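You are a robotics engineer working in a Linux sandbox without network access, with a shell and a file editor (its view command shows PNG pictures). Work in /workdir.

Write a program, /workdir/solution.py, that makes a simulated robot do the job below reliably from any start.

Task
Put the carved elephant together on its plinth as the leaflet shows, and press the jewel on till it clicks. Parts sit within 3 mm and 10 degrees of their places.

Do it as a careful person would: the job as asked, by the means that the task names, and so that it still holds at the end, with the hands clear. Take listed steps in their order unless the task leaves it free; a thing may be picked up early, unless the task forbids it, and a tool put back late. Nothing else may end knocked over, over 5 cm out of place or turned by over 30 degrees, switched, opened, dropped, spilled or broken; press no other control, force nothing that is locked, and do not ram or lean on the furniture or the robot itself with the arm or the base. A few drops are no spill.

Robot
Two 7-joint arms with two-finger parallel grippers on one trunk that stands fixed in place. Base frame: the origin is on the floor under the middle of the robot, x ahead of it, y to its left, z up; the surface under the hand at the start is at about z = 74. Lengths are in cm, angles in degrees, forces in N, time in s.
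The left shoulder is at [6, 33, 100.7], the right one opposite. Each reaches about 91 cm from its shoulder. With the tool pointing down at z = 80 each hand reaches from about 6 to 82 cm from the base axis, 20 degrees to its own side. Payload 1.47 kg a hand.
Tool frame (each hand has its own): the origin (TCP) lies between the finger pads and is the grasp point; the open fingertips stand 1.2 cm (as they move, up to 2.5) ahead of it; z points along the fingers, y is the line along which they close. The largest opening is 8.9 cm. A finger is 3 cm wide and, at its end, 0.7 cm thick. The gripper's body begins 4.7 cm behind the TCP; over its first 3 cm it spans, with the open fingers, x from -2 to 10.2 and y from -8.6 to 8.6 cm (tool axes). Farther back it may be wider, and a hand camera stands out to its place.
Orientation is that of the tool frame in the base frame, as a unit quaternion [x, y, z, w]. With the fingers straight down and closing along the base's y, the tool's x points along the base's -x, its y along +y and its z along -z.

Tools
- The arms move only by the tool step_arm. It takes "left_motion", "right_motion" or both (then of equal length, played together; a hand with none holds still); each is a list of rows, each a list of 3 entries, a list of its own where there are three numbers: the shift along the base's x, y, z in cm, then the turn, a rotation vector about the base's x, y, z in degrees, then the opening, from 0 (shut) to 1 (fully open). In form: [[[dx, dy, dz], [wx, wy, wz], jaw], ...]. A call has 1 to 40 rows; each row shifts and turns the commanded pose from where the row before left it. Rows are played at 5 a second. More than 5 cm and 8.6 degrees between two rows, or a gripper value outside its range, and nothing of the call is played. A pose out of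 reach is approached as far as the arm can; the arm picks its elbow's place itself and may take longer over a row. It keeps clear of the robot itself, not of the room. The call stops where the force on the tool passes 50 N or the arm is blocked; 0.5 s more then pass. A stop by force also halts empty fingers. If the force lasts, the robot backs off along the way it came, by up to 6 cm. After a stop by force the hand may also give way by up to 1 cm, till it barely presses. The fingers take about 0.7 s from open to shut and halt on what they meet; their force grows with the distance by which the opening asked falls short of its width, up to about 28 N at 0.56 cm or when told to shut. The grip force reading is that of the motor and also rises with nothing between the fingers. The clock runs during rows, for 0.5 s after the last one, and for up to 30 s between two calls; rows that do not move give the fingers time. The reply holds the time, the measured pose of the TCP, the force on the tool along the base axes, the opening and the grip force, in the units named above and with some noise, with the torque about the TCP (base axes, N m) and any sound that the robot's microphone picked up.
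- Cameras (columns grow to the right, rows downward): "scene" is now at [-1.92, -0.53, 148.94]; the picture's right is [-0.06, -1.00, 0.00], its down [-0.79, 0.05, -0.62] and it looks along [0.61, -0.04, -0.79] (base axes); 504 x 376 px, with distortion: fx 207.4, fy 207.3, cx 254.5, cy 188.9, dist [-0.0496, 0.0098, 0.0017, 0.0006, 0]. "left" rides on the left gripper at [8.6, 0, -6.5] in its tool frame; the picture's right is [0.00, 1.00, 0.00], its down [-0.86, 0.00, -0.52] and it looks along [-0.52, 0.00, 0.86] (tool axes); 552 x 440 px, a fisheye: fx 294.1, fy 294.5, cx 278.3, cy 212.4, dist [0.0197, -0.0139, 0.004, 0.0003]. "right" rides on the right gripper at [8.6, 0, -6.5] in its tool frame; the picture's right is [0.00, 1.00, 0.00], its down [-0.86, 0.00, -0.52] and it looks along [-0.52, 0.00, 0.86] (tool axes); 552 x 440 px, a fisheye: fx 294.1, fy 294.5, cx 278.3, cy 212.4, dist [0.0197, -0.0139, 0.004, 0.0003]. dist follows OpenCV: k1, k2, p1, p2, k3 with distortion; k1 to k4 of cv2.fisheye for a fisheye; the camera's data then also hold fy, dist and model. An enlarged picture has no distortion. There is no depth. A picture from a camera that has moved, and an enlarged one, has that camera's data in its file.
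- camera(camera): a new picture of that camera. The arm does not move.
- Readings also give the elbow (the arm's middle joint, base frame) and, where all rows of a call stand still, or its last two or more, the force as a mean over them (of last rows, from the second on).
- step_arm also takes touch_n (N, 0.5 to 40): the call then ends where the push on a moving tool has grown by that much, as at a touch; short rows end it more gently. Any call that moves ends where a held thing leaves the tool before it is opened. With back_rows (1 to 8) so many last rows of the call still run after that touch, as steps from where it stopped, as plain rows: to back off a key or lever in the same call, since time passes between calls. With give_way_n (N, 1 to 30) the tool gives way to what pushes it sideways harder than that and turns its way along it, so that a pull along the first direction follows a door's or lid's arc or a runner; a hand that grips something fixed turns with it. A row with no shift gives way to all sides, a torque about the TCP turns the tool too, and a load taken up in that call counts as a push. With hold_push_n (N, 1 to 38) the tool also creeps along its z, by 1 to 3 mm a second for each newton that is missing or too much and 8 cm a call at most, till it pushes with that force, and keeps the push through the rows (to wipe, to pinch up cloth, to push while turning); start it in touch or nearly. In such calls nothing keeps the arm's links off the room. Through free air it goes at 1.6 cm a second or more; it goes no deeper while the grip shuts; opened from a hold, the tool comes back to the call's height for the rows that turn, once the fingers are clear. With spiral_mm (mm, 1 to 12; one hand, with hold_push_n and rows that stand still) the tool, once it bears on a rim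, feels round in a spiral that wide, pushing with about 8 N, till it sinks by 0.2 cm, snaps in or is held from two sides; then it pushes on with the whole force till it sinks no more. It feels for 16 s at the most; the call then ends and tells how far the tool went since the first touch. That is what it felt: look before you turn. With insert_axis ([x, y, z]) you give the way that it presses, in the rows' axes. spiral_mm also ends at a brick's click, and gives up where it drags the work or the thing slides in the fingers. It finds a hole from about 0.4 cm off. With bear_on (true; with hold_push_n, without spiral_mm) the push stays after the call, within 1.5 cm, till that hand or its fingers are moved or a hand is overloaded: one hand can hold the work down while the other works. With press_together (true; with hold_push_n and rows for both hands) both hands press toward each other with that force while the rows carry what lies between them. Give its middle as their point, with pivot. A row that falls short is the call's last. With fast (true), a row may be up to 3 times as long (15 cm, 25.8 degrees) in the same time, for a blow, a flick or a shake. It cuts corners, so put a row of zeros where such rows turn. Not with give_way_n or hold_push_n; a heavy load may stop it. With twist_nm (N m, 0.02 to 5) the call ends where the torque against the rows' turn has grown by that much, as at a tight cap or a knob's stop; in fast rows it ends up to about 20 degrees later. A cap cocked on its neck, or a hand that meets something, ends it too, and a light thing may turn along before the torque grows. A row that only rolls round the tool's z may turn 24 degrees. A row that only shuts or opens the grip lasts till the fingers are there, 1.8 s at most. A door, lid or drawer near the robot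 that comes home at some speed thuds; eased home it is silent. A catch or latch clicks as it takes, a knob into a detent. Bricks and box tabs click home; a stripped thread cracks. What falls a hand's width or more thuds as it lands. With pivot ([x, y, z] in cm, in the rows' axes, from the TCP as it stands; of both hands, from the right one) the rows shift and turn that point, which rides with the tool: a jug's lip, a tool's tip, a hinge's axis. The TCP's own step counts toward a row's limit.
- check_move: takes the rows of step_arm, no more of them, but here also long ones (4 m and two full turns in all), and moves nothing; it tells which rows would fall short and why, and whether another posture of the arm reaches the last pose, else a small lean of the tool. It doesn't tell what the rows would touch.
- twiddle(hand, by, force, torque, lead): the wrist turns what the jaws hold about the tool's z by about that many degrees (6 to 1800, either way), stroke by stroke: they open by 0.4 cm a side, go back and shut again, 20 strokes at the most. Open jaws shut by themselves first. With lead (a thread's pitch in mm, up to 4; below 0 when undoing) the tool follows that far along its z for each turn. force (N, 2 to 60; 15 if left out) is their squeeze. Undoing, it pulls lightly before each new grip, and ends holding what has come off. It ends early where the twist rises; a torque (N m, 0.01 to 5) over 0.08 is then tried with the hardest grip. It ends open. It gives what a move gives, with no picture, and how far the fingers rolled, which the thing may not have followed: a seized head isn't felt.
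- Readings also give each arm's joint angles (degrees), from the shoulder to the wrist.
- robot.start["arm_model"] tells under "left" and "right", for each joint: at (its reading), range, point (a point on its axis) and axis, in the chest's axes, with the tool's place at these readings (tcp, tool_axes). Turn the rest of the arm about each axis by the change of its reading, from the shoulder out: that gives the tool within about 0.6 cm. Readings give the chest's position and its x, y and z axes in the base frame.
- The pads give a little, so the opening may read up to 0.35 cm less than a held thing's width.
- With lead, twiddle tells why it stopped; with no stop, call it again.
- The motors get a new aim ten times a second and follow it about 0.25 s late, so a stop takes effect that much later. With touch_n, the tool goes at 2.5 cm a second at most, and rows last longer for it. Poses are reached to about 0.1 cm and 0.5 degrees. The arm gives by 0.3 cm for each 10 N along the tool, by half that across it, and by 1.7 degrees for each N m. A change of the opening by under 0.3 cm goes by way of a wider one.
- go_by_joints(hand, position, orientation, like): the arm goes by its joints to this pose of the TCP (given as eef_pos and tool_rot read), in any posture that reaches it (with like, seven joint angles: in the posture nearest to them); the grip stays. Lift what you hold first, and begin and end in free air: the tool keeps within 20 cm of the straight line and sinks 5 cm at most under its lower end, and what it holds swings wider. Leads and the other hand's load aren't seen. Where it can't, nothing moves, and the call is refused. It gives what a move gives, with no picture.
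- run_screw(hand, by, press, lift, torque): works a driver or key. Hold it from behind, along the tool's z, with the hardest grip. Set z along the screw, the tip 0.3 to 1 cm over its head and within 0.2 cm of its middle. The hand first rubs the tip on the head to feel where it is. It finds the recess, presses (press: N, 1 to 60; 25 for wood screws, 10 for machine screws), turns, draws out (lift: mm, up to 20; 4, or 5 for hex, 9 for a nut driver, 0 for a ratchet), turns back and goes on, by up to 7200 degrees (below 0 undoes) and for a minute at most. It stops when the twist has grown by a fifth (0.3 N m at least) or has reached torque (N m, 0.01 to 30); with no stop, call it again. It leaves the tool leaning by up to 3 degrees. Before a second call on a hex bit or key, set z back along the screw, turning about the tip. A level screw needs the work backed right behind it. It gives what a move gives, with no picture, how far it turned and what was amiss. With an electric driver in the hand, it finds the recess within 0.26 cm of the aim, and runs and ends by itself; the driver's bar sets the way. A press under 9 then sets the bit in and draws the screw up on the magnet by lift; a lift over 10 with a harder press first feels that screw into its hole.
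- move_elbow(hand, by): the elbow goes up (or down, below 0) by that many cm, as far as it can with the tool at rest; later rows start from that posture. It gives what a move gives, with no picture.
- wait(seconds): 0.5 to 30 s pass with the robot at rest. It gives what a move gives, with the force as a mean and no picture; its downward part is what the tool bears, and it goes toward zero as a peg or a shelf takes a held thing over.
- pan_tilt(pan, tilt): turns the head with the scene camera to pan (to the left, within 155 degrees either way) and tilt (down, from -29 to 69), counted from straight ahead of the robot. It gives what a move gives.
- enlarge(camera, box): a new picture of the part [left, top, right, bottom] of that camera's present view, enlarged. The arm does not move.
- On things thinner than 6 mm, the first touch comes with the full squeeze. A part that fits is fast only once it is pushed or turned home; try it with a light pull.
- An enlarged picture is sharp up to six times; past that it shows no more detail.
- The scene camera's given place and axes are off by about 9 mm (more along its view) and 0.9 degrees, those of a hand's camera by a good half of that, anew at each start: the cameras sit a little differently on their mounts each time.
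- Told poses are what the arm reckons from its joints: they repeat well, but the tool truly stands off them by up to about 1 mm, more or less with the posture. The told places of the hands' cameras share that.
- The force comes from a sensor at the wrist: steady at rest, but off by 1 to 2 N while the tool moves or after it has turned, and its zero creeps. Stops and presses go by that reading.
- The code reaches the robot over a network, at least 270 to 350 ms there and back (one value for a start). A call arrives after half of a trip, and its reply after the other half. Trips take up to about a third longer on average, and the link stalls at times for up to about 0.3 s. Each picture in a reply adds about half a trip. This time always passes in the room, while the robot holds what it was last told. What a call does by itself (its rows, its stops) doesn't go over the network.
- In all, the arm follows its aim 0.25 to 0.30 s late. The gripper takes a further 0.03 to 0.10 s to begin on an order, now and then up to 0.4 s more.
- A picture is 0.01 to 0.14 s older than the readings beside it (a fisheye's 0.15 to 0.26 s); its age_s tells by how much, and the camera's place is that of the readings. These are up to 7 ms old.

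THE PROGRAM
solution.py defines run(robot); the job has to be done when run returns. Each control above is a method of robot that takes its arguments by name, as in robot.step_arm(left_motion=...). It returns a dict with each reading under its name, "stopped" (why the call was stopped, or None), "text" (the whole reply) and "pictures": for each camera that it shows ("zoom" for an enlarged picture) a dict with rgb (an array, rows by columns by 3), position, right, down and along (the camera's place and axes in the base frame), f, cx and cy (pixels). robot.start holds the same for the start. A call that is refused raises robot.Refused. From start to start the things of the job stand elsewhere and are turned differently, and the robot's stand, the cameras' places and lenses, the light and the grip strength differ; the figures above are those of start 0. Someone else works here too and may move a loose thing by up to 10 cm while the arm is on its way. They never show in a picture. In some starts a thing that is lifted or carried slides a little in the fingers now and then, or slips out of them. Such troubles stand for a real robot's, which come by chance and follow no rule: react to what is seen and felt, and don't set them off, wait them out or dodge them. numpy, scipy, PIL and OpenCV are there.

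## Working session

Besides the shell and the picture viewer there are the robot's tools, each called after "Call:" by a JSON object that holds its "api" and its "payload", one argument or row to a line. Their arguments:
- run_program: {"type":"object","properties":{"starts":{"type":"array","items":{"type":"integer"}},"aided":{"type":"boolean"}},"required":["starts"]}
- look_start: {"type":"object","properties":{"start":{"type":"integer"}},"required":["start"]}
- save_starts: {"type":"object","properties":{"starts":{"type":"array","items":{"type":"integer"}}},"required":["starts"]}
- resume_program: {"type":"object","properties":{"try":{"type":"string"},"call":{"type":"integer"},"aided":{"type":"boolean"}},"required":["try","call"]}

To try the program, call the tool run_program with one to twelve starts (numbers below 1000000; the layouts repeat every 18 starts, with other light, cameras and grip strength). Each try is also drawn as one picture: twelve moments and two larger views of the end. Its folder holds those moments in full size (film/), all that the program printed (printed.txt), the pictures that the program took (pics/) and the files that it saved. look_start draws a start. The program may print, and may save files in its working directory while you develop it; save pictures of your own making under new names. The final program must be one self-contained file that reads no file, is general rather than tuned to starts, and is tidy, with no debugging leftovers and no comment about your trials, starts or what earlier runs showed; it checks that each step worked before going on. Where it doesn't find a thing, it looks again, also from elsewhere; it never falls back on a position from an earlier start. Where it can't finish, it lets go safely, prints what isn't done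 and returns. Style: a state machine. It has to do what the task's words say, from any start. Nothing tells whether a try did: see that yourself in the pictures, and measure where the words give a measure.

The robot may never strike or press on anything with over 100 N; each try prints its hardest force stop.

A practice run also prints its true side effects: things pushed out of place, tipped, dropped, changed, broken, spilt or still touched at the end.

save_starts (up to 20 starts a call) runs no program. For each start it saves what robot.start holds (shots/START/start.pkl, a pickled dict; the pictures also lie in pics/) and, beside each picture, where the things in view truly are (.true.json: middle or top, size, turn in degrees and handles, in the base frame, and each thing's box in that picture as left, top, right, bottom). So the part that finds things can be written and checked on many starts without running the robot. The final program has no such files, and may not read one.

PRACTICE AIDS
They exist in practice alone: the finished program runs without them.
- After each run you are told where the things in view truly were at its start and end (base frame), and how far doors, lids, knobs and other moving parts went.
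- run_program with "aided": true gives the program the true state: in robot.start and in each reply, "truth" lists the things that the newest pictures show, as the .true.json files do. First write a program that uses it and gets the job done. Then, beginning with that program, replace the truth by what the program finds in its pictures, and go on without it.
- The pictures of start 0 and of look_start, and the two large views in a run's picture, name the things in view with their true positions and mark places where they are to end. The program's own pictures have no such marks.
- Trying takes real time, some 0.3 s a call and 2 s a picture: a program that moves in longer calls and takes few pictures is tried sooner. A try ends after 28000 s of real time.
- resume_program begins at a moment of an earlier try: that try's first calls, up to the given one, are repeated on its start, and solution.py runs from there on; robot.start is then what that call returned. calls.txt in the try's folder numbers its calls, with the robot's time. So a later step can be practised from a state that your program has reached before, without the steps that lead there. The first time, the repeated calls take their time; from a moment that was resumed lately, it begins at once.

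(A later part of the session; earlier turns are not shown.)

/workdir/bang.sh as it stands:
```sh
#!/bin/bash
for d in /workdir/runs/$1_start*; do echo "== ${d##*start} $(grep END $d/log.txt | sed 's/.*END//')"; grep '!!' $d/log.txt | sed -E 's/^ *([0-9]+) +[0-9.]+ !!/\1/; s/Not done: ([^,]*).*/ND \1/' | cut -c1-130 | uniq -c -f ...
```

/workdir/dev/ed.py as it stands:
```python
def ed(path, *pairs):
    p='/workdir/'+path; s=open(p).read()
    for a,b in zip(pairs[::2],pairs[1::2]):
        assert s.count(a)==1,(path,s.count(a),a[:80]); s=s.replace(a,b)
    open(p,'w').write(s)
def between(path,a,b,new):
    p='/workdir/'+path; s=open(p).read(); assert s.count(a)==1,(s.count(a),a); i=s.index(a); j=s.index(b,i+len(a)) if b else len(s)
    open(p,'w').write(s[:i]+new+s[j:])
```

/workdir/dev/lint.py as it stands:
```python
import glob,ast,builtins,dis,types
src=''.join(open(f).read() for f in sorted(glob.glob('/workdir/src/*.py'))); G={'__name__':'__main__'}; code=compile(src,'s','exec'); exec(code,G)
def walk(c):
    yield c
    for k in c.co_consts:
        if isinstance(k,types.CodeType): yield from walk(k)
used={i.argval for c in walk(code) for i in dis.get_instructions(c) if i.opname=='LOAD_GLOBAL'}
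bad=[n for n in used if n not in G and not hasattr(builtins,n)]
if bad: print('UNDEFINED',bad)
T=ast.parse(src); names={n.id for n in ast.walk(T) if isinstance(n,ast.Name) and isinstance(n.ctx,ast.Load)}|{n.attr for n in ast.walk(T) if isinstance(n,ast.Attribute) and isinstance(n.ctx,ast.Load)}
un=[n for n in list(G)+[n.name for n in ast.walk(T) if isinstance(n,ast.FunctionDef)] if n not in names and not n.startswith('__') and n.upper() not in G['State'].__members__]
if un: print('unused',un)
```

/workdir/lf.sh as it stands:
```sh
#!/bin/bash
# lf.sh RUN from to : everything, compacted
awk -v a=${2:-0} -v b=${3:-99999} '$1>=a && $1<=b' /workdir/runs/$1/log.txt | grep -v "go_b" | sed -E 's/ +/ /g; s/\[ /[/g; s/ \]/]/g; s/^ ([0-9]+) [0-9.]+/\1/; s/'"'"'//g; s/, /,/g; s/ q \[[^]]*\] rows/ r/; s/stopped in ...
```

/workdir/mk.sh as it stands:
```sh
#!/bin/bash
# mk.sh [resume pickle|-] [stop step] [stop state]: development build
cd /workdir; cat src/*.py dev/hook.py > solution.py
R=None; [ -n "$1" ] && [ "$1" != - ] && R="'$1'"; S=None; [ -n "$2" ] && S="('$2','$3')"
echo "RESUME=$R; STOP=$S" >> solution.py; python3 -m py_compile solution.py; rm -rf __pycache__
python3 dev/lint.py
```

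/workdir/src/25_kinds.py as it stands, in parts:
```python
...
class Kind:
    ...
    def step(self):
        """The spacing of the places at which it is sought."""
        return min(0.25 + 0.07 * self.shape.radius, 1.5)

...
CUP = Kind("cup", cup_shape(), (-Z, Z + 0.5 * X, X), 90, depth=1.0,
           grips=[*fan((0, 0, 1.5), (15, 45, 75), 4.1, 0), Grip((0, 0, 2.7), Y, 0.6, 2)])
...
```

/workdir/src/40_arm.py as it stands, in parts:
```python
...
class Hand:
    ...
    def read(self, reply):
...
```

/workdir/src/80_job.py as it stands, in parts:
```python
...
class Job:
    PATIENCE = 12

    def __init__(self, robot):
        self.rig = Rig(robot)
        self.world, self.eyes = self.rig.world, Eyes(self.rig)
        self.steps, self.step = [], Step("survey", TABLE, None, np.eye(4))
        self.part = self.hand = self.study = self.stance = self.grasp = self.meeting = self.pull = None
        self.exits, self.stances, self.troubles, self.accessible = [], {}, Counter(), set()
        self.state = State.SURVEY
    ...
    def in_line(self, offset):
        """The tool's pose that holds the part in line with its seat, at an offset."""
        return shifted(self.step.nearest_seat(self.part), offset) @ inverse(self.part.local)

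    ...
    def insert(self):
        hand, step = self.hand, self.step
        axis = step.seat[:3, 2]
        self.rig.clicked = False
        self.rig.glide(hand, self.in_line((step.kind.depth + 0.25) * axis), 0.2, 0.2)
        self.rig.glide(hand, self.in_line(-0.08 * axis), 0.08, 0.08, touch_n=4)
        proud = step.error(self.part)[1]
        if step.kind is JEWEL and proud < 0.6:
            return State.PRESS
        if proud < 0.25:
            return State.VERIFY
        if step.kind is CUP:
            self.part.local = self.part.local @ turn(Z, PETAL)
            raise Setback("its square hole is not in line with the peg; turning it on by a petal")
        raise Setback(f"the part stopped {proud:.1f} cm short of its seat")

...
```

```bash
cd /workdir && cat > v/e.py <<'E'
exec(open('/workdir/dev/ed.py').read())
ed('src/80_job.py','''self.in_line(-0.08 * axis), 0.08, 0.08, touch_n=4)''','''self.in_line(-0.08 * axis), 0.08, 0.08, touch_n=7 if step.kind is CUP else 4)''')
E
python3 v/e.py; ls runs/035_start134/s084* runs/035_start130/s064*; awk '$1>=845 && $1<=848' runs/035_start134/log.txt | grep step | cut -c1-120;  ./mk.sh runs/035_start134/s0845_INSERT.pkl cup ROUTE
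```

```text
runs/035_start130/s0645_RECOVER.pkl
runs/035_start130/s0645_SEEK.pkl
runs/035_start134/s0845_INSERT.pkl
runs/035_start134/s0847_RECOVER.pkl
 846 1485.8     step l [50.75  0.28 91.65] F [0.0, -0.2, 0.3] w 4.2 q [ 34   9   4 120  -8  35  17] rows 4  
 847 1488.6     step l [50.75  0.37 91.14] F [-0.2, 0.5, -0.3] w 4.2 q [ 34   9   4 120  -8  34  17] rows 17 {'touch_n':
```

Call:
{"api": "resume_program", "payload": {
  "try": "035_start134",
  "call": 845,
  "aided": true
}}

```text
start 134: the program ran to its end; ended at 1495 s after 13 calls; force stops 0; side effects: elephant cup is still touched; picture: runs/036_start134/film.png
truly, at the start (base frame, cm): oval plinth middle [51.1, 0.3, 74.9], turned -71.0 degrees; elephant leg middle [40.7, 18.1, 77.2], turned 21.0 degrees; elephant leg middle [31.0, -2.2, 77.2], turned -161.0 degrees; elephant leg middle [67.8, 29.1, 77.2], turned -9.0 degrees; elephant leg middle [39.9, -6.9, 77.2], turned -28.0 degrees; elephant body middle [36.2, 30.8, 77.9], turned 160.0 degrees; elephant head middle [62.0, -21.5, 77.0], turned -92.0 degrees; elephant ear middle [40.4, -16.2, 78.1], turned 86.0 degrees; elephant ear middle [39.9, -22.8, 78.1], turned 86.0 degrees; elephant tail middle [30.4, -37.2, 74.5], turned -66.0 degrees; wooden tusk middle [50.2, -40.3, 75.7], turned -101.0 degrees; wooden tusk middle [55.1, -41.2, 75.7], turned -101.0 degrees; saddle middle [36.7, 4.8, 76.2], turned -124.0 degrees; lotus cup middle [62.8, 0.4, 75.5], turned -166.0 degrees; flame jewel middle [53.9, -13.4, 75.7], turned -25.0 degrees; ear holder middle [39.9, -22.8, 76.6], turned -94.0 degrees
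truly, at the end (base frame, cm): oval plinth middle [51.1, 0.3, 74.9], turned -71.0 degrees; elephant leg middle [51.6, 3.6, 78.0], turned 43.0 degrees; elephant leg middle [53.6, -2.0, 78.0], turned -95.0 degrees; elephant leg middle [48.7, 2.6, 78.0], turned -16.0 degrees; elephant leg middle [50.7, -3.0, 78.0], turned -152.0 degrees; elephant body middle [50.5, 2.0, 84.3], turned 110.0 degrees; elephant head middle [47.8, 9.7, 85.6], turned 108.0 degrees; elephant ear middle [46.2, 6.6, 85.8], turned 109.0 degrees; elephant ear middle [54.0, -22.3, 74.2], turned 12.0 degrees; elephant tail middle [51.1, -21.2, 74.8], turned -83.0 degrees; wooden tusk middle [44.8, 10.6, 83.6], turned -133.0 degrees; wooden tusk middle [48.7, 11.8, 74.4], turned 177.0 degrees; saddle middle [51.2, 0.2, 85.1], turned -70.0 degrees; lotus cup middle [51.6, 0.0, 95.7], turned 100.0 degrees; flame jewel middle [53.9, -13.4, 75.7], turned -25.0 degrees; leaflet middle [78.3, -4.8, 87.3], turned -89.0 degrees
```

```bash
cd /workdir && W=150 ./lf.sh 036_start134 | head -12
```

```text
845 INSERT cup 
846 step l [50.71 .39 91.58] w 4.15 r 4 
847 step l [50.79 .28 91.16] w 4.12 r 17 {touch_n: 7} TOUCH; the commanded pose now lies on the rows line,as far along as t
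847 !! cup: its square hole is not in line with the peg; turning it on by a petal
847 RECOVER cup 
851 step l [50.75 .43 92.27] w 4.12 r 4 
852 step l [50.84 .32 97.13] w 4.12 r 9 
852 SEEK cup 
858 CHOOSE cup 
858 ROUTE cup 
858 END real 1002 cpu 2
```

```bash
cd /workdir && ./mk.sh -
```

```text
(no output)
```

Call:
{"api": "run_program", "payload": {
  "starts": [199,200,202,203,205,207,208,212]
}}

```text
start 199: the program ran to its end; ended at 1651 s after 892 calls; force stops 0; side effects: none; picture: runs/037_start199/film.png
truly, at the start (base frame, cm): oval plinth middle [65.5, -5.4, 74.9], turned 179.0 degrees; elephant leg middle [57.3, 17.0, 77.2], turned -148.0 degrees; elephant leg middle [60.5, 11.0, 77.2], turned 15.0 degrees; elephant leg middle [79.2, 27.2, 77.2], turned -46.0 degrees; elephant leg middle [41.8, -8.5, 77.2], turned 78.0 degrees; elephant body middle [51.9, 30.5, 77.9], turned 93.0 degrees; elephant head middle [67.8, -18.0, 77.0], turned -82.0 degrees; elephant ear middle [49.7, -19.6, 78.1], turned 122.0 degrees; elephant ear middle [53.3, -25.2, 78.1], turned 122.0 degrees; elephant tail middle [85.7, -39.0, 74.5], turned 45.0 degrees; wooden tusk middle [65.9, -41.4, 75.7], turned -102.0 degrees; wooden tusk middle [70.8, -42.4, 75.7], turned -102.0 degrees; saddle middle [42.8, -0.5, 76.2], turned -119.0 degrees; lotus cup middle [49.2, 11.4, 75.5], turned 28.0 degrees; flame jewel middle [51.5, -4.1, 75.7], turned -93.0 degrees; ear holder middle [53.2, -25.2, 76.6], turned -58.0 degrees
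truly, at the end (base frame, cm): oval plinth middle [65.5, -5.3, 74.9], turned 179.0 degrees; elephant leg middle [68.5, -3.9, 78.0], turned -165.0 degrees; elephant leg middle [62.4, -6.7, 78.0], turned -47.0 degrees; elephant leg middle [62.5, -3.7, 78.0], turned -138.0 degrees; elephant leg middle [68.4, -7.0, 78.0], turned 121.0 degrees; elephant body middle [63.6, -5.2, 84.3], turned 178.0 degrees; elephant head middle [55.5, -4.9, 85.6], turned 178.0 degrees; elephant ear middle [57.7, -7.5, 85.8], turned 178.0 degrees; elephant ear middle [57.9, -2.6, 85.8], turned -2.0 degrees; elephant tail middle [70.7, -5.4, 84.2], turned 178.0 degrees; wooden tusk middle [53.6, -7.4, 83.6], turned 116.0 degrees; wooden tusk middle [53.8, -2.3, 83.6], turned -122.0 degrees; saddle middle [65.5, -5.2, 85.1], turned 178.0 degrees; lotus cup middle [65.5, -5.3, 88.8], turned 88.0 degrees; flame jewel middle [65.5, -5.3, 91.1], turned -78.0 degrees; ear holder middle [53.2, -25.1, 76.6], turned -58.0 degrees
The elephant is together and the jewel has clicked.

start 200: the program ran to its end; ended at 1394 s after 784 calls; force stops 0; side effects: none; picture: runs/037_start200/film.png
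truly, at the start (base frame, cm): oval plinth middle [54.4, -8.0, 74.9], turned -176.0 degrees; elephant leg middle [51.4, 24.8, 77.2], turned -9.0 degrees; elephant leg middle [72.1, 11.0, 77.2], turned 140.0 degrees; elephant leg middle [40.0, 13.2, 77.2], turned 0.0 degrees; elephant leg middle [42.3, 3.9, 77.2], turned -92.0 degrees; elephant body middle [51.4, 11.0, 77.9], turned 92.0 degrees; elephant head middle [61.1, -28.8, 77.0], turned -78.0 degrees; elephant ear middle [43.5, -28.0, 78.1], turned 97.0 degrees; elephant ear middle [44.3, -34.6, 78.1], turned 97.0 degrees; elephant tail middle [37.4, -46.8, 74.5], turned 178.0 degrees; wooden tusk middle [57.1, -49.2, 75.7], turned -81.0 degrees; wooden tusk middle [62.0, -48.4, 75.7], turned -81.0 degrees; saddle middle [38.6, -7.6, 76.2], turned 5.0 degrees; lotus cup middle [33.8, -18.2, 75.5], turned -40.0 degrees; flame jewel middle [34.1, -31.9, 75.7], turned 178.0 degrees; ear holder middle [44.2, -34.6, 76.6], turned -83.0 degrees
truly, at the end (base frame, cm): oval plinth middle [54.5, -8.0, 74.9], turned -176.0 degrees; elephant leg middle [51.6, -9.8, 78.0], turned -110.0 degrees; elephant leg middle [51.4, -6.8, 78.0], turned 39.0 degrees; elephant leg middle [57.6, -9.4, 78.0], turned -55.0 degrees; elephant leg middle [57.4, -6.4, 78.0], turned 17.0 degrees; elephant body middle [52.7, -8.2, 84.3], turned -177.0 degrees; elephant head middle [44.6, -8.7, 85.6], turned -177.0 degrees; elephant ear middle [47.0, -11.0, 85.8], turned -176.0 degrees; elephant ear middle [46.8, -6.1, 85.8], turned 2.0 degrees; elephant tail middle [59.8, -7.8, 84.2], turned -177.0 degrees; wooden tusk middle [42.9, -11.4, 83.6], turned 121.0 degrees; wooden tusk middle [42.6, -6.2, 83.7], turned 62.0 degrees;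 saddle middle [54.6, -8.1, 85.1], turned -177.0 degrees; lotus cup middle [54.6, -8.0, 88.8], turned 3.0 degrees; flame jewel middle [54.6, -8.0, 91.1], turned 167.0 degrees; ear holder middle [44.2, -34.6, 76.6], turned -83.0 degrees
The elephant is together and the jewel has clicked.

start 202: the program ran to its end; ended at 1661 s after 890 calls; force stops 0; side effects: none; picture: runs/037_start202/film.png
truly, at the start (base frame, cm): oval plinth middle [62.8, -5.8, 74.9], turned -81.0 degrees; elephant leg middle [80.4, 36.0, 77.2], turned 68.0 degrees; elephant leg middle [46.9, 18.1, 77.2], turned -100.0 degrees; elephant leg middle [47.4, 23.2, 77.2], turned 44.0 degrees; elephant leg middle [65.9, 10.8, 77.2], turned 100.0 degrees; elephant body middle [62.3, 23.6, 78.0], turned -105.0 degrees; elephant head middle [74.0, -22.5, 77.0], turned -104.0 degrees; elephant ear middle [60.2, -27.6, 78.1], turned 94.0 degrees; elephant ear middle [60.7, -34.1, 78.1], turned 94.0 degrees; elephant tail middle [68.9, -11.0, 75.1], turned 179.0 degrees; wooden tusk middle [83.0, -33.5, 75.7], turned -64.0 degrees; wooden tusk middle [87.5, -31.3, 75.7], turned -64.0 degrees; saddle middle [50.1, -1.9, 76.2], turned 55.0 degrees; lotus cup middle [49.7, -17.5, 75.5], turned -54.0 degrees; flame jewel middle [52.2, -23.7, 75.7], turned 28.0 degrees; leg holder middle [74.0, 23.0, 75.0], turned -90.0 degrees
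truly, at the end (base frame, cm): oval plinth middle [62.8, -5.9, 74.9], turned -81.0 degrees; elephant leg middle [60.8, -3.1, 78.0], turned -88.0 degrees; elephant leg middle [64.8, -8.6, 78.0], turned -121.0 degrees; elephant leg middle [61.8, -9.1, 78.0], turned 23.0 degrees; elephant leg middle [63.8, -2.7, 78.0], turned 79.0 degrees; elephant body middle [62.5, -4.0, 84.3], turned 99.0 degrees; elephant head middle [61.2, 4.0, 85.6], turned 99.0 degrees; elephant ear middle [59.1, 1.3, 85.8], turned 99.0 degrees; elephant ear middle [64.0, 2.0, 85.8], turned -82.0 degrees; elephant tail middle [63.6, -11.1, 84.2], turned 99.0 degrees; wooden tusk middle [58.3, 5.4, 83.6], turned -141.0 degrees; wooden tusk middle [63.4, 6.2, 83.6], turned -20.0 degrees; saddle middle [62.8, -5.9, 85.1], turned 99.0 degrees; lotus cup middle [62.8, -5.9, 88.8], turned -81.0 degrees; flame jewel middle [62.8, -5.9, 91.1], turned -37.0 degrees
The elephant is together and the jewel has clicked.

start 203: the program ran to its end; ended at 1475 s after 838 calls; force stops 0; side effects: none; picture: runs/037_start203/film.png
truly, at the start (base frame, cm): oval plinth middle [69.3, -18.6, 74.9], turned 21.0 degrees; elephant leg middle [61.7, -5.5, 77.2], turned -121.0 degrees; elephant leg middle [61.3, 9.1, 77.2], turned -151.0 degrees; elephant leg middle [68.8, -3.7, 77.2], turned 40.0 degrees; elephant leg middle [87.5, 14.7, 77.2], turned 39.0 degrees; elephant body middle [52.3, -3.6, 77.9], turned -85.0 degrees; elephant head middle [74.5, -35.9, 77.0], turned -112.0 degrees; elephant ear middle [61.2, -35.7, 78.1], turned 94.0 degrees; elephant ear middle [61.7, -42.3, 78.1], turned 94.0 degrees; elephant tail middle [62.7, -27.1, 74.5], turned 137.0 degrees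; wooden tusk middle [76.2, -47.0, 75.7], turned -99.0 degrees; wooden tusk middle [81.2, -47.8, 75.7], turned -99.0 degrees; saddle middle [61.1, 19.0, 76.2], turned -92.0 degrees; lotus cup middle [47.4, -37.2, 75.5], turned -120.0 degrees; flame jewel middle [69.5, -51.4, 75.7], turned 50.0 degrees; leg holder middle [74.0, 13.0, 75.0], turned -90.0 degrees
truly, at the end (base frame, cm): oval plinth middle [69.3, -18.6, 74.9], turned 21.0 degrees; elephant leg middle [71.6, -16.1, 78.0], turned 156.0 degrees; elephant leg middle [72.7, -18.9, 78.0], turned -85.0 degrees; elephant leg middle [67.1, -21.1, 78.0], turned 47.0 degrees; elephant leg middle [66.0, -18.3, 78.0], turned -13.0 degrees; elephant body middle [67.6, -19.2, 84.3], turned -158.0 degrees; elephant head middle [60.0, -22.3, 85.6], turned -158.0 degrees; elephant ear middle [63.2, -23.7, 85.8], turned -157.0 degrees; elephant ear middle [61.3, -19.1, 85.8], turned 22.0 degrees; elephant tail middle [74.2, -16.5, 84.2], turned -158.0 degrees; wooden tusk middle [59.3, -25.4, 83.6], turned 143.0 degrees; wooden tusk middle [57.4, -20.6, 83.6], turned 82.0 degrees; saddle middle [69.3, -18.5, 85.1], turned -158.0 degrees; lotus cup middle [69.3, -18.5, 88.8], turned -69.0 degrees; flame jewel middle [69.3, -18.5, 91.1], turned 38.0 degrees
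The elephant is together and the jewel has clicked.

start 205: the program ran to its end; ended at 1480 s after 871 calls; force stops 0; side effects: none; picture: runs/037_start205/film.png
truly, at the start (base frame, cm): oval plinth middle [43.5, -11.7, 74.9], turned 101.0 degrees; elephant leg middle [31.2, 7.4, 77.2], turned -26.0 degrees; elephant leg middle [52.4, 19.1, 77.2], turned 149.0 degrees; elephant leg middle [66.7, 23.2, 77.2], turned 165.0 degrees; elephant leg middle [61.2, -22.7, 77.2], turned 160.0 degrees; elephant body middle [44.6, 8.1, 77.9], turned 77.0 degrees; elephant head middle [57.4, -31.9, 77.0], turned -101.0 degrees; elephant ear middle [46.7, -31.5, 78.1], turned 83.0 degrees; elephant ear middle [45.9, -38.0, 78.1], turned 83.0 degrees; elephant tail middle [72.3, -37.3, 74.5], turned 49.0 degrees; wooden tusk middle [58.2, -48.0, 75.7], turned -60.0 degrees; wooden tusk middle [62.6, -45.5, 75.7], turned -61.0 degrees; saddle middle [31.4, 0.5, 76.2], turned 74.0 degrees; lotus cup middle [57.5, -2.5, 75.5], turned 71.0 degrees; flame jewel middle [31.2, -17.3, 75.7], turned 112.0 degrees; ear holder middle [45.8, -38.0, 76.6], turned -97.0 degrees
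truly, at the end (base frame, cm): oval plinth middle [43.5, -11.6, 74.9], turned 102.0 degrees; elephant leg middle [45.6, -14.3, 78.0], turned 60.0 degrees; elephant leg middle [42.7, -14.9, 78.0], turned 145.0 degrees; elephant leg middle [41.4, -9.0, 78.0], turned -32.0 degrees; elephant leg middle [44.4, -8.4, 78.0], turned -109.0 degrees; elephant body middle [43.2, -9.8, 84.3], turned 102.0 degrees; elephant head middle [41.6, -1.8, 85.6], turned 99.0 degrees; elephant ear middle [44.4, -3.7, 85.8], turned -81.0 degrees; elephant ear middle [39.6, -4.5, 85.8], turned 99.0 degrees; elephant tail middle [44.6, -16.8, 84.2], turned 102.0 degrees; wooden tusk middle [38.8, -0.4, 83.6], turned 47.0 degrees; wooden tusk middle [43.8, 0.4, 83.7], turned -22.0 degrees; saddle middle [43.6, -11.6, 85.1], turned -78.0 degrees; lotus cup middle [43.6, -11.7, 88.8], turned 12.0 degrees; flame jewel middle [43.6, -11.7, 91.1], turned 48.0 degrees; ear holder middle [45.8, -38.0, 76.6], turned -97.0 degrees
The elephant is together and the jewel has clicked.

start 207: the program ran to its end; ended at 1539 s after 902 calls; force stops 0; side effects: none; picture: runs/037_start207/film.png
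truly, at the start (base frame, cm): oval plinth middle [49.9, -8.8, 74.9], turned -99.0 degrees; elephant leg middle [51.3, 12.3, 77.2], turned -169.0 degrees; elephant leg middle [53.7, 26.6, 77.2], turned 14.0 degrees; elephant leg middle [73.2, 11.3, 77.2], turned -171.0 degrees; elephant leg middle [60.5, -9.1, 77.2], turned 107.0 degrees; elephant body middle [35.7, 15.1, 77.9], turned 119.0 degrees; elephant head middle [52.6, -30.1, 77.0], turned -85.0 degrees; elephant ear middle [40.5, -31.9, 78.1], turned 74.0 degrees; elephant ear middle [38.7, -38.3, 78.1], turned 74.0 degrees; elephant tail middle [34.0, -43.9, 75.2], turned -44.0 degrees; wooden tusk middle [54.6, -51.5, 75.7], turned -77.0 degrees; wooden tusk middle [59.5, -50.4, 75.7], turned -77.0 degrees; saddle middle [35.6, -20.8, 76.2], turned 12.0 degrees; lotus cup middle [34.3, -6.5, 75.5], turned 59.0 degrees; flame jewel middle [40.9, -1.1, 75.7], turned -179.0 degrees; ear holder middle [38.7, -38.3, 76.6], turned -106.0 degrees
truly, at the end (base frame, cm): oval plinth middle [49.9, -8.8, 74.9], turned -99.0 degrees; elephant leg middle [50.9, -12.0, 78.0], turned -177.0 degrees; elephant leg middle [48.0, -11.6, 78.0], turned 5.0 degrees; elephant leg middle [48.9, -5.7, 78.0], turned -89.0 degrees; elephant leg middle [51.9, -6.1, 78.0], turned 100.0 degrees; elephant body middle [50.3, -7.0, 84.3], turned 81.0 degrees; elephant head middle [51.6, 1.0, 85.6], turned 81.0 degrees; elephant ear middle [53.6, -1.7, 85.8], turned -99.0 degrees; elephant ear middle [48.8, -0.9, 85.8], turned 81.0 degrees; elephant tail middle [49.1, -14.1, 84.2], turned 81.0 degrees; wooden tusk middle [49.3, 3.2, 83.6], turned -161.0 degrees; wooden tusk middle [54.4, 2.4, 83.7], turned 140.0 degrees; saddle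 middle [50.0, -8.9, 85.1], turned 80.0 degrees; lotus cup middle [50.0, -8.9, 88.8], turned 81.0 degrees; flame jewel middle [50.0, -8.9, 91.1], turned -39.0 degrees; ear holder middle [38.3, -37.6, 76.6], turned -107.0 degrees
The elephant is together and the jewel has clicked.

start 208: the program ran to its end; ended at 1934 s after 982 calls; force stops 0; side effects: none; picture: runs/037_start208/film.png
truly, at the start (base frame, cm): oval plinth middle [68.1, -1.1, 74.9], turned 96.0 degrees; elephant leg middle [83.8, 24.6, 77.2], turned 174.0 degrees; elephant leg middle [43.4, -1.0, 77.2], turned 162.0 degrees; elephant leg middle [72.9, 25.3, 75.2], turned -89.0 degrees; elephant leg middle [72.4, 17.3, 77.2], turned 70.0 degrees; elephant body middle [53.6, 31.4, 77.9], turned 69.0 degrees; elephant head middle [70.0, -18.2, 77.0], turned -64.0 degrees; elephant ear middle [55.6, -18.6, 78.1], turned 104.0 degrees; elephant ear middle [57.1, -25.0, 78.1], turned 104.0 degrees; elephant tail middle [63.9, -32.3, 75.1], turned -12.0 degrees; wooden tusk middle [79.7, -36.8, 75.7], turned -67.0 degrees; wooden tusk middle [84.3, -34.8, 75.7], turned -67.0 degrees; saddle middle [46.4, 13.8, 76.2], turned 68.0 degrees; lotus cup middle [54.5, 4.2, 75.5], turned -125.0 degrees; flame jewel middle [45.1, -29.5, 75.7], turned 133.0 degrees; leg holder middle [64.7, 23.7, 75.0], turned -87.0 degrees
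truly, at the end (base frame, cm): oval plinth middle [68.1, -1.2, 74.9], turned 96.0 degrees; elephant leg middle [66.3, 1.6, 78.0], turned 162.0 degrees; elephant leg middle [69.9, -4.0, 78.0], turned -48.0 degrees; elephant leg middle [69.3, 1.9, 78.0], turned 54.0 degrees; elephant leg middle [66.9, -4.3, 78.0], turned 106.0 degrees; elephant body middle [67.9, 0.6, 84.3], turned 96.0 degrees; elephant head middle [67.0, 8.7, 85.6], turned 97.0 degrees; elephant ear middle [64.8, 6.1, 85.8], turned 97.0 degrees; elephant ear middle [69.7, 6.7, 85.8], turned -84.0 degrees; elephant tail middle [68.6, -6.5, 84.2], turned 96.0 degrees; wooden tusk middle [64.2, 10.2, 83.6], turned -144.0 degrees; wooden tusk middle [69.3, 10.8, 83.6], turned 157.0 degrees; saddle middle [68.0, -1.3, 85.1], turned 96.0 degrees; lotus cup middle [68.0, -1.2, 88.8], turned -85.0 degrees; flame jewel middle [68.0, -1.2, 91.1], turned -132.0 degrees; ear holder middle [57.1, -25.0, 76.6], turned -76.0 degrees
The elephant is together and the jewel has clicked.

start 212: the program ran to its end; ended at 1608 s after 882 calls; force stops 0; side effects: none; picture: runs/037_start212/film.png
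truly, at the start (base frame, cm): oval plinth middle [63.4, -6.7, 74.9], turned -91.0 degrees; elephant leg middle [70.1, 6.3, 77.2], turned 93.0 degrees; elephant leg middle [39.7, 5.9, 77.2], turned -80.0 degrees; elephant leg middle [64.4, 8.1, 77.2], turned -172.0 degrees; elephant leg middle [75.6, 29.5, 77.2], turned 28.0 degrees; elephant body middle [51.2, 32.7, 77.9], turned -153.0 degrees; elephant head middle [66.2, -26.5, 77.0], turned -116.0 degrees; elephant ear middle [51.5, -21.7, 78.1], turned 105.0 degrees; elephant ear middle [53.2, -28.1, 78.1], turned 105.0 degrees; elephant tail middle [66.2, -47.9, 74.5], turned -135.0 degrees; wooden tusk middle [74.2, -38.5, 75.7], turned -89.0 degrees; wooden tusk middle [79.2, -38.4, 75.7], turned -89.0 degrees; saddle middle [52.8, 20.6, 76.2], turned -142.0 degrees; lotus cup middle [48.2, 7.1, 75.5], turned 121.0 degrees; flame jewel middle [42.6, -19.2, 75.7], turned -137.0 degrees; ear holder middle [53.2, -28.1, 76.6], turned -75.0 degrees
truly, at the end (base frame, cm): oval plinth middle [63.4, -6.7, 74.9], turned -91.0 degrees; elephant leg middle [64.9, -3.7, 78.0], turned 45.0 degrees; elephant leg middle [64.8, -9.7, 78.0], turned 99.0 degrees; elephant leg middle [61.8, -9.7, 78.0], turned -159.0 degrees; elephant leg middle [61.9, -3.6, 78.0], turned 41.0 degrees; elephant body middle [63.4, -4.8, 84.3], turned 89.0 degrees; elephant head middle [63.5, 3.3, 85.6], turned 89.0 degrees; elephant ear middle [61.0, 1.0, 85.8], turned 89.0 degrees; elephant ear middle [65.9, 0.9, 85.8], turned -91.0 degrees; elephant tail middle [63.2, -12.0, 84.2], turned 89.0 degrees; wooden tusk middle [60.9, 5.2, 83.6], turned -151.0 degrees; wooden tusk middle [66.1, 5.1, 83.6], turned -38.0 degrees; saddle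 middle [63.3, -6.7, 85.1], turned 88.0 degrees; lotus cup middle [63.3, -6.7, 88.8], turned 179.0 degrees; flame jewel middle [63.3, -6.7, 91.1], turned 40.0 degrees; ear holder middle [53.2, -28.1, 76.6], turned -75.0 degrees
The elephant is together and the jewel has clicked.
```

```bash
cd /workdir; cp -r src v/src_037; ./bang.sh 037 | grep -v "together" | cut -c1-90
```

```text
== 199  real 2580 cpu 522
756 cup: its square hole is not in line with the peg; turning it on by a petal
== 200  real 2324 cpu 439
== 202  real 2550 cpu 472
2x 606 tail: the part is not where it was
2x 643 tail: the fingers slid off the part
== 203  real 2282 cpu 397
== 205  real 2410 cpu 440
273 saddle: the part is not where it was
2x 695 cup: its square hole is not in line with the peg; turning it on by a petal
== 207  real 2495 cpu 468
602 tail: the fingers slid off the part
739 cup: its square hole is not in line with the peg; turning it on by a petal
795 jewel: the part is not where it was
== 208  real 2777 cpu 578
102 tail: the part is not where it was
700 tail: the tail slipped out of the fingers
756 tail: the part is not where it was
775 tail: the tail slipped out of the fingers
== 212  real 2488 cpu 452
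2x 713 cup: its square hole is not in line with the peg; turning it on by a petal
```

View /workdir/runs/037_start208/film.png

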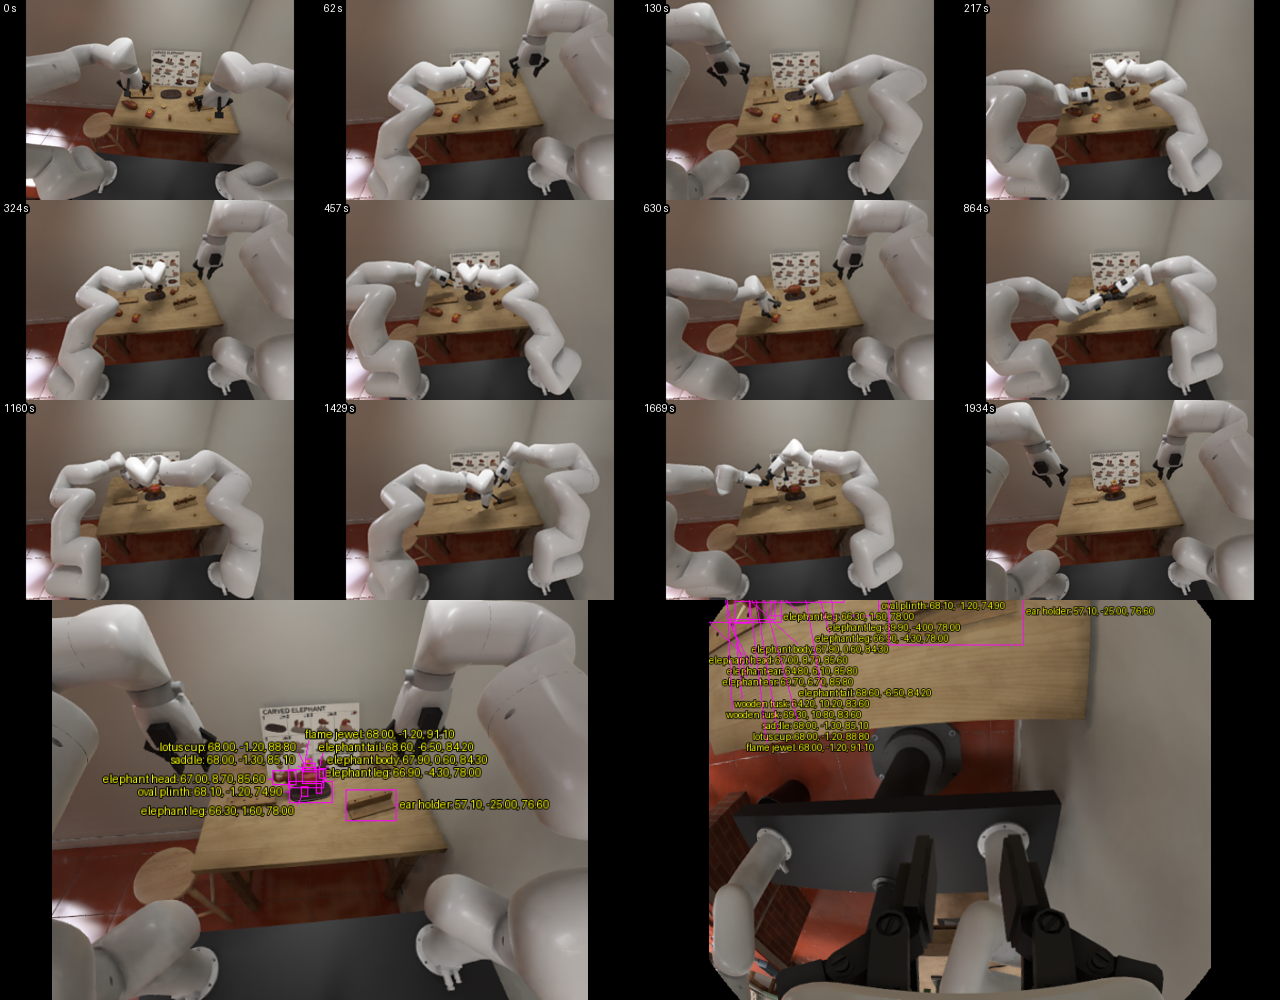

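```bash
cd /workdir && W=125 ./lf.sh 037_start202 596 700 | grep -v -E "RECOVER|SEEK|CHOOSE|APPROACH|PLAN|LOCATE" | grep -v -E "step . \[[^]]*\] w [0-9.]+ r [0-9]+ $" | head -44
```

```text
606 fit tail [s,l,l] moved [-.54 -.43 .54 -4.7 .03 -8.46] d.089 sup [.3 1.] 
606 !! tail: the part is not where it was
614 stock tail .62 [48. 41.] MISSING []
619 fit tail [s,l,l] moved [.05 .37 .01 -.02 3.34 -1.18] d.084 sup [.35 1.] 
619 !! tail: the part is not where it was
627 stock MISSING [tail]
630 stock tail .69 [69. -11.] MISSING []
634 fit tail [r,r] moved [-.28 .01 -.01 -1.64 -1.24 -.34] d.085 sup [.35 1.] 
634 stance right cost .5 tilt 15 tip [1.31 .04 -1.31] dir [-.66 .75 -.08]
638 fit tail [r,r,r] moved [-.04 .03 .01 -.35 .16 1.09] d.070 sup [.92 1.] 
638 DRAG tail 
640 step r [67.53 -11.64 79.55] w .0 r 15 {touch_n: 3.5} 
641 step r [67.57 -11.64 78.92] w .0 r 13 {touch_n: 2} 
642 step r [67.58 -19.46 76.67] w .0 r 32 {hold_push_n: 4,insert_axis: [0,0,-1]} 
643 !! tail: the fingers slid off the part
652 stock MISSING [tail]
655 stock tail .83 [68. -11.] MISSING []
661 fit tail [s,r,r] moved [-.03 -.36 -.05 -2.38 .56 -11.74] d.089 sup [.94 .97] 
661 stance right cost 9.1 tilt 29 tip [-.64 -1.45 -.39] dir [-.59 .77 -.23]
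664 fit tail [s,r,r,r] moved [.01 -.01 .03 -.1 -.08 .07] d.082 sup [.92 .99] 
664 DRAG tail 
666 step r [68.33 -13.82 78.66] w .0 r 15 {touch_n: 3.5} 
667 step r [68.33 -13.81 78.08] w .0 r 13 {touch_n: 2} TOUCH; the commanded pose now lies on the rows line,as far along as 
668 step r [68.28 -21.9 76.64] w .0 r 33 {hold_push_n: 4,insert_axis: [0,0,-1]} 
669 !! tail: the fingers slid off the part
678 stock MISSING [tail]
681 stock tail .93 [70. -12.] MISSING []
686 fit tail [s,r,r] moved [-.06 -.01 .01 -.51 -.23 -6.57] d.082 sup [.9 1.] 
686 fit tail [s,r,r] moved [-.05 0. .03 .03 -.4 -.05] d.082 sup [.73 1.] 
686 stance right cost 5.7 tilt 60 tip [-2.05 -.94 -3.37] dir [-0. .5 -.87]
690 fit tail [s,r,r,r] moved [0. 0. .02 .01 .09 -.01] d.076 sup [.79 1.] 
690 PICK tail 
692 step r [70.84 -12.43 76.51] w 1.8 r 15 {touch_n: 3.5} TOUCH; the commanded pose now lies on the rows line,as far along as
696 ROUTE tail 
698 fit tail [r,s] moved [-.07 -0. .07 .63 -.65 .49] d.047 sup [.39 .66] 
```

```bash
cd /workdir && W=125 ./lf.sh 037_start208 672 780 | grep -v -E "RECOVER|SEEK|CHOOSE|APPROACH|PLAN|LOCATE" | grep -v -E "step . \[[^]]*\] w [0-9.]+ r [0-9]+ $" | head -44
```

```text
673 step r [53.86 -7.01 76.76] w 2.0 r 20 {touch_n: 3} TOUCH; the commanded pose now lies on the rows line,as far along as 
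679 fit tail [s,l,r] moved [-.08 .04 .05 .62 -2.28 -4.36] d.102 sup [.94 1.] 
679 fit tail [s,l,r] moved [.01 .01 0. .07 .01 -.06] d.102 sup [.84 1.] 
679 stance left cost 2.5 tilt 0 tip [-2.05 .41 -3.2] dir [-0. 1. -0.]
684 fit tail [s,l,r,l] moved [-.02 0. -.02 .01 -.23 -.02] d.078 sup [.83 1.] 
684 PICK tail 
686 step l [50.03 -8.6 76.46] w 1.84 r 15 {touch_n: 3.5} 
688 ROUTE tail 
689 fit tail [l] moved [.01 -.03 -0. .47 .04 -.04] d.052 sup [.56 .24] 
695 fit tail [l,r,r] moved [-.23 -0. .19 1.54 -4.24 -3.08] d.079 sup [.91 .73] 
695 stance right cost 3.6 tilt 0 tip [-1. -0. .35] dir [0. 0. -1.]
695 HAND_OVER tail 
700 !! tail: the tail slipped out of the fingers
708 stock tail .88 [50. -1.] MISSING []
711 fit tail [s,l,r] moved [-.16 -.06 .01 -.79 .28 -2.26] d.120 sup [.91 1.] 
711 fit tail [s,l,r] moved [-.04 -0. -0. .05 -.3 -.04] d.120 sup [.86 1.] 
711 stance left cost 2.7 tilt 0 tip [-2.05 .41 -3.2] dir [-0. 1. -0.]
715 fit tail [s,l,r,l] moved [.11 0. -.03 .01 -.14 -.02] d.101 sup [.85 1.] 
715 PICK tail 
717 step l [48.45 1.11 76.49] w 1.8 r 15 {touch_n: 3.5} TOUCH; the commanded pose now lies on the rows line,as far along as t
720 ROUTE tail 
721 fit tail [l] moved [-.04 -.07 .04 .97 -.53 .06] d.049 sup [.55 .32] 
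726 fit tail [l,r,r] moved [-.15 .01 .21 .51 -4.07 -4.2] d.073 sup [.89 .82] 
726 stance right cost 3.6 tilt 0 tip [-1. -0. .35] dir [0. 0. -1.]
726 HAND_OVER tail 
735 fit tail [s,l,r] moved [.05 -.11 -.16 .82 1.19 .06] d.129 sup [.74 1.] 
737 step r [65.15 -.99 97.5] w 2.0 r 15 {touch_n: 3.5} 
740 ROUTE tail 
742 fit tail [r,s] moved [-.03 .02 .02 -.06 .25 .28] d.057 sup [.67 1.] 
745 fit tail [s,l,r] moved [-.21 .03 .17 -2.06 -1.52 -.4] d.084 sup [.92 .83] 
745 stance right cost 3.6 tilt 0 tip [-1. -0. .35] dir [0. 0. -1.]
745 SET_DOWN tail 
750 step r [51.79 -7.55 79.51] w 1.12 r 20 {touch_n: 3} 
756 fit tail [s,l,r] moved [-.25 -.18 -.38 3.54 .59 -6.21] d.092 sup [.28 1.] 
756 !! tail: the part is not where it was
764 stock tail .94 [52. -6.] MISSING []
767 fit tail [s,l,r] moved [-.07 -.02 -.12 1.14 .03 1.36] d.122 sup [.94 1.] 
767 fit tail [s,l,r] moved [-.03 -0. -.01 .03 -.55 -.05] d.122 sup [.86 1.] 
767 stance left cost 2.6 tilt 0 tip [-2.05 .41 -3.2] dir [-0. 1. -0.]
770 fit tail [s,l,r,l] moved [.06 -0. .03 .01 .03 -.02] d.104 sup [.85 1.] 
770 PICK tail 
772 step l [52.82 -3.68 76.47] w 1.8 r 15 {touch_n: 3.5} 
774 step l [52.84 -3.73 83.37] w .4 r 10 stopped in row 10 (left hand): the held thing left the tool; the commanded pose is n
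775 !! tail: the tail slipped out of the fingers
```

```bash
cd /workdir && sed -i 's/PATIENCE = 12/PATIENCE = 16/' src/80_job.py && ./mk.sh -
```

```text
(no output)
```

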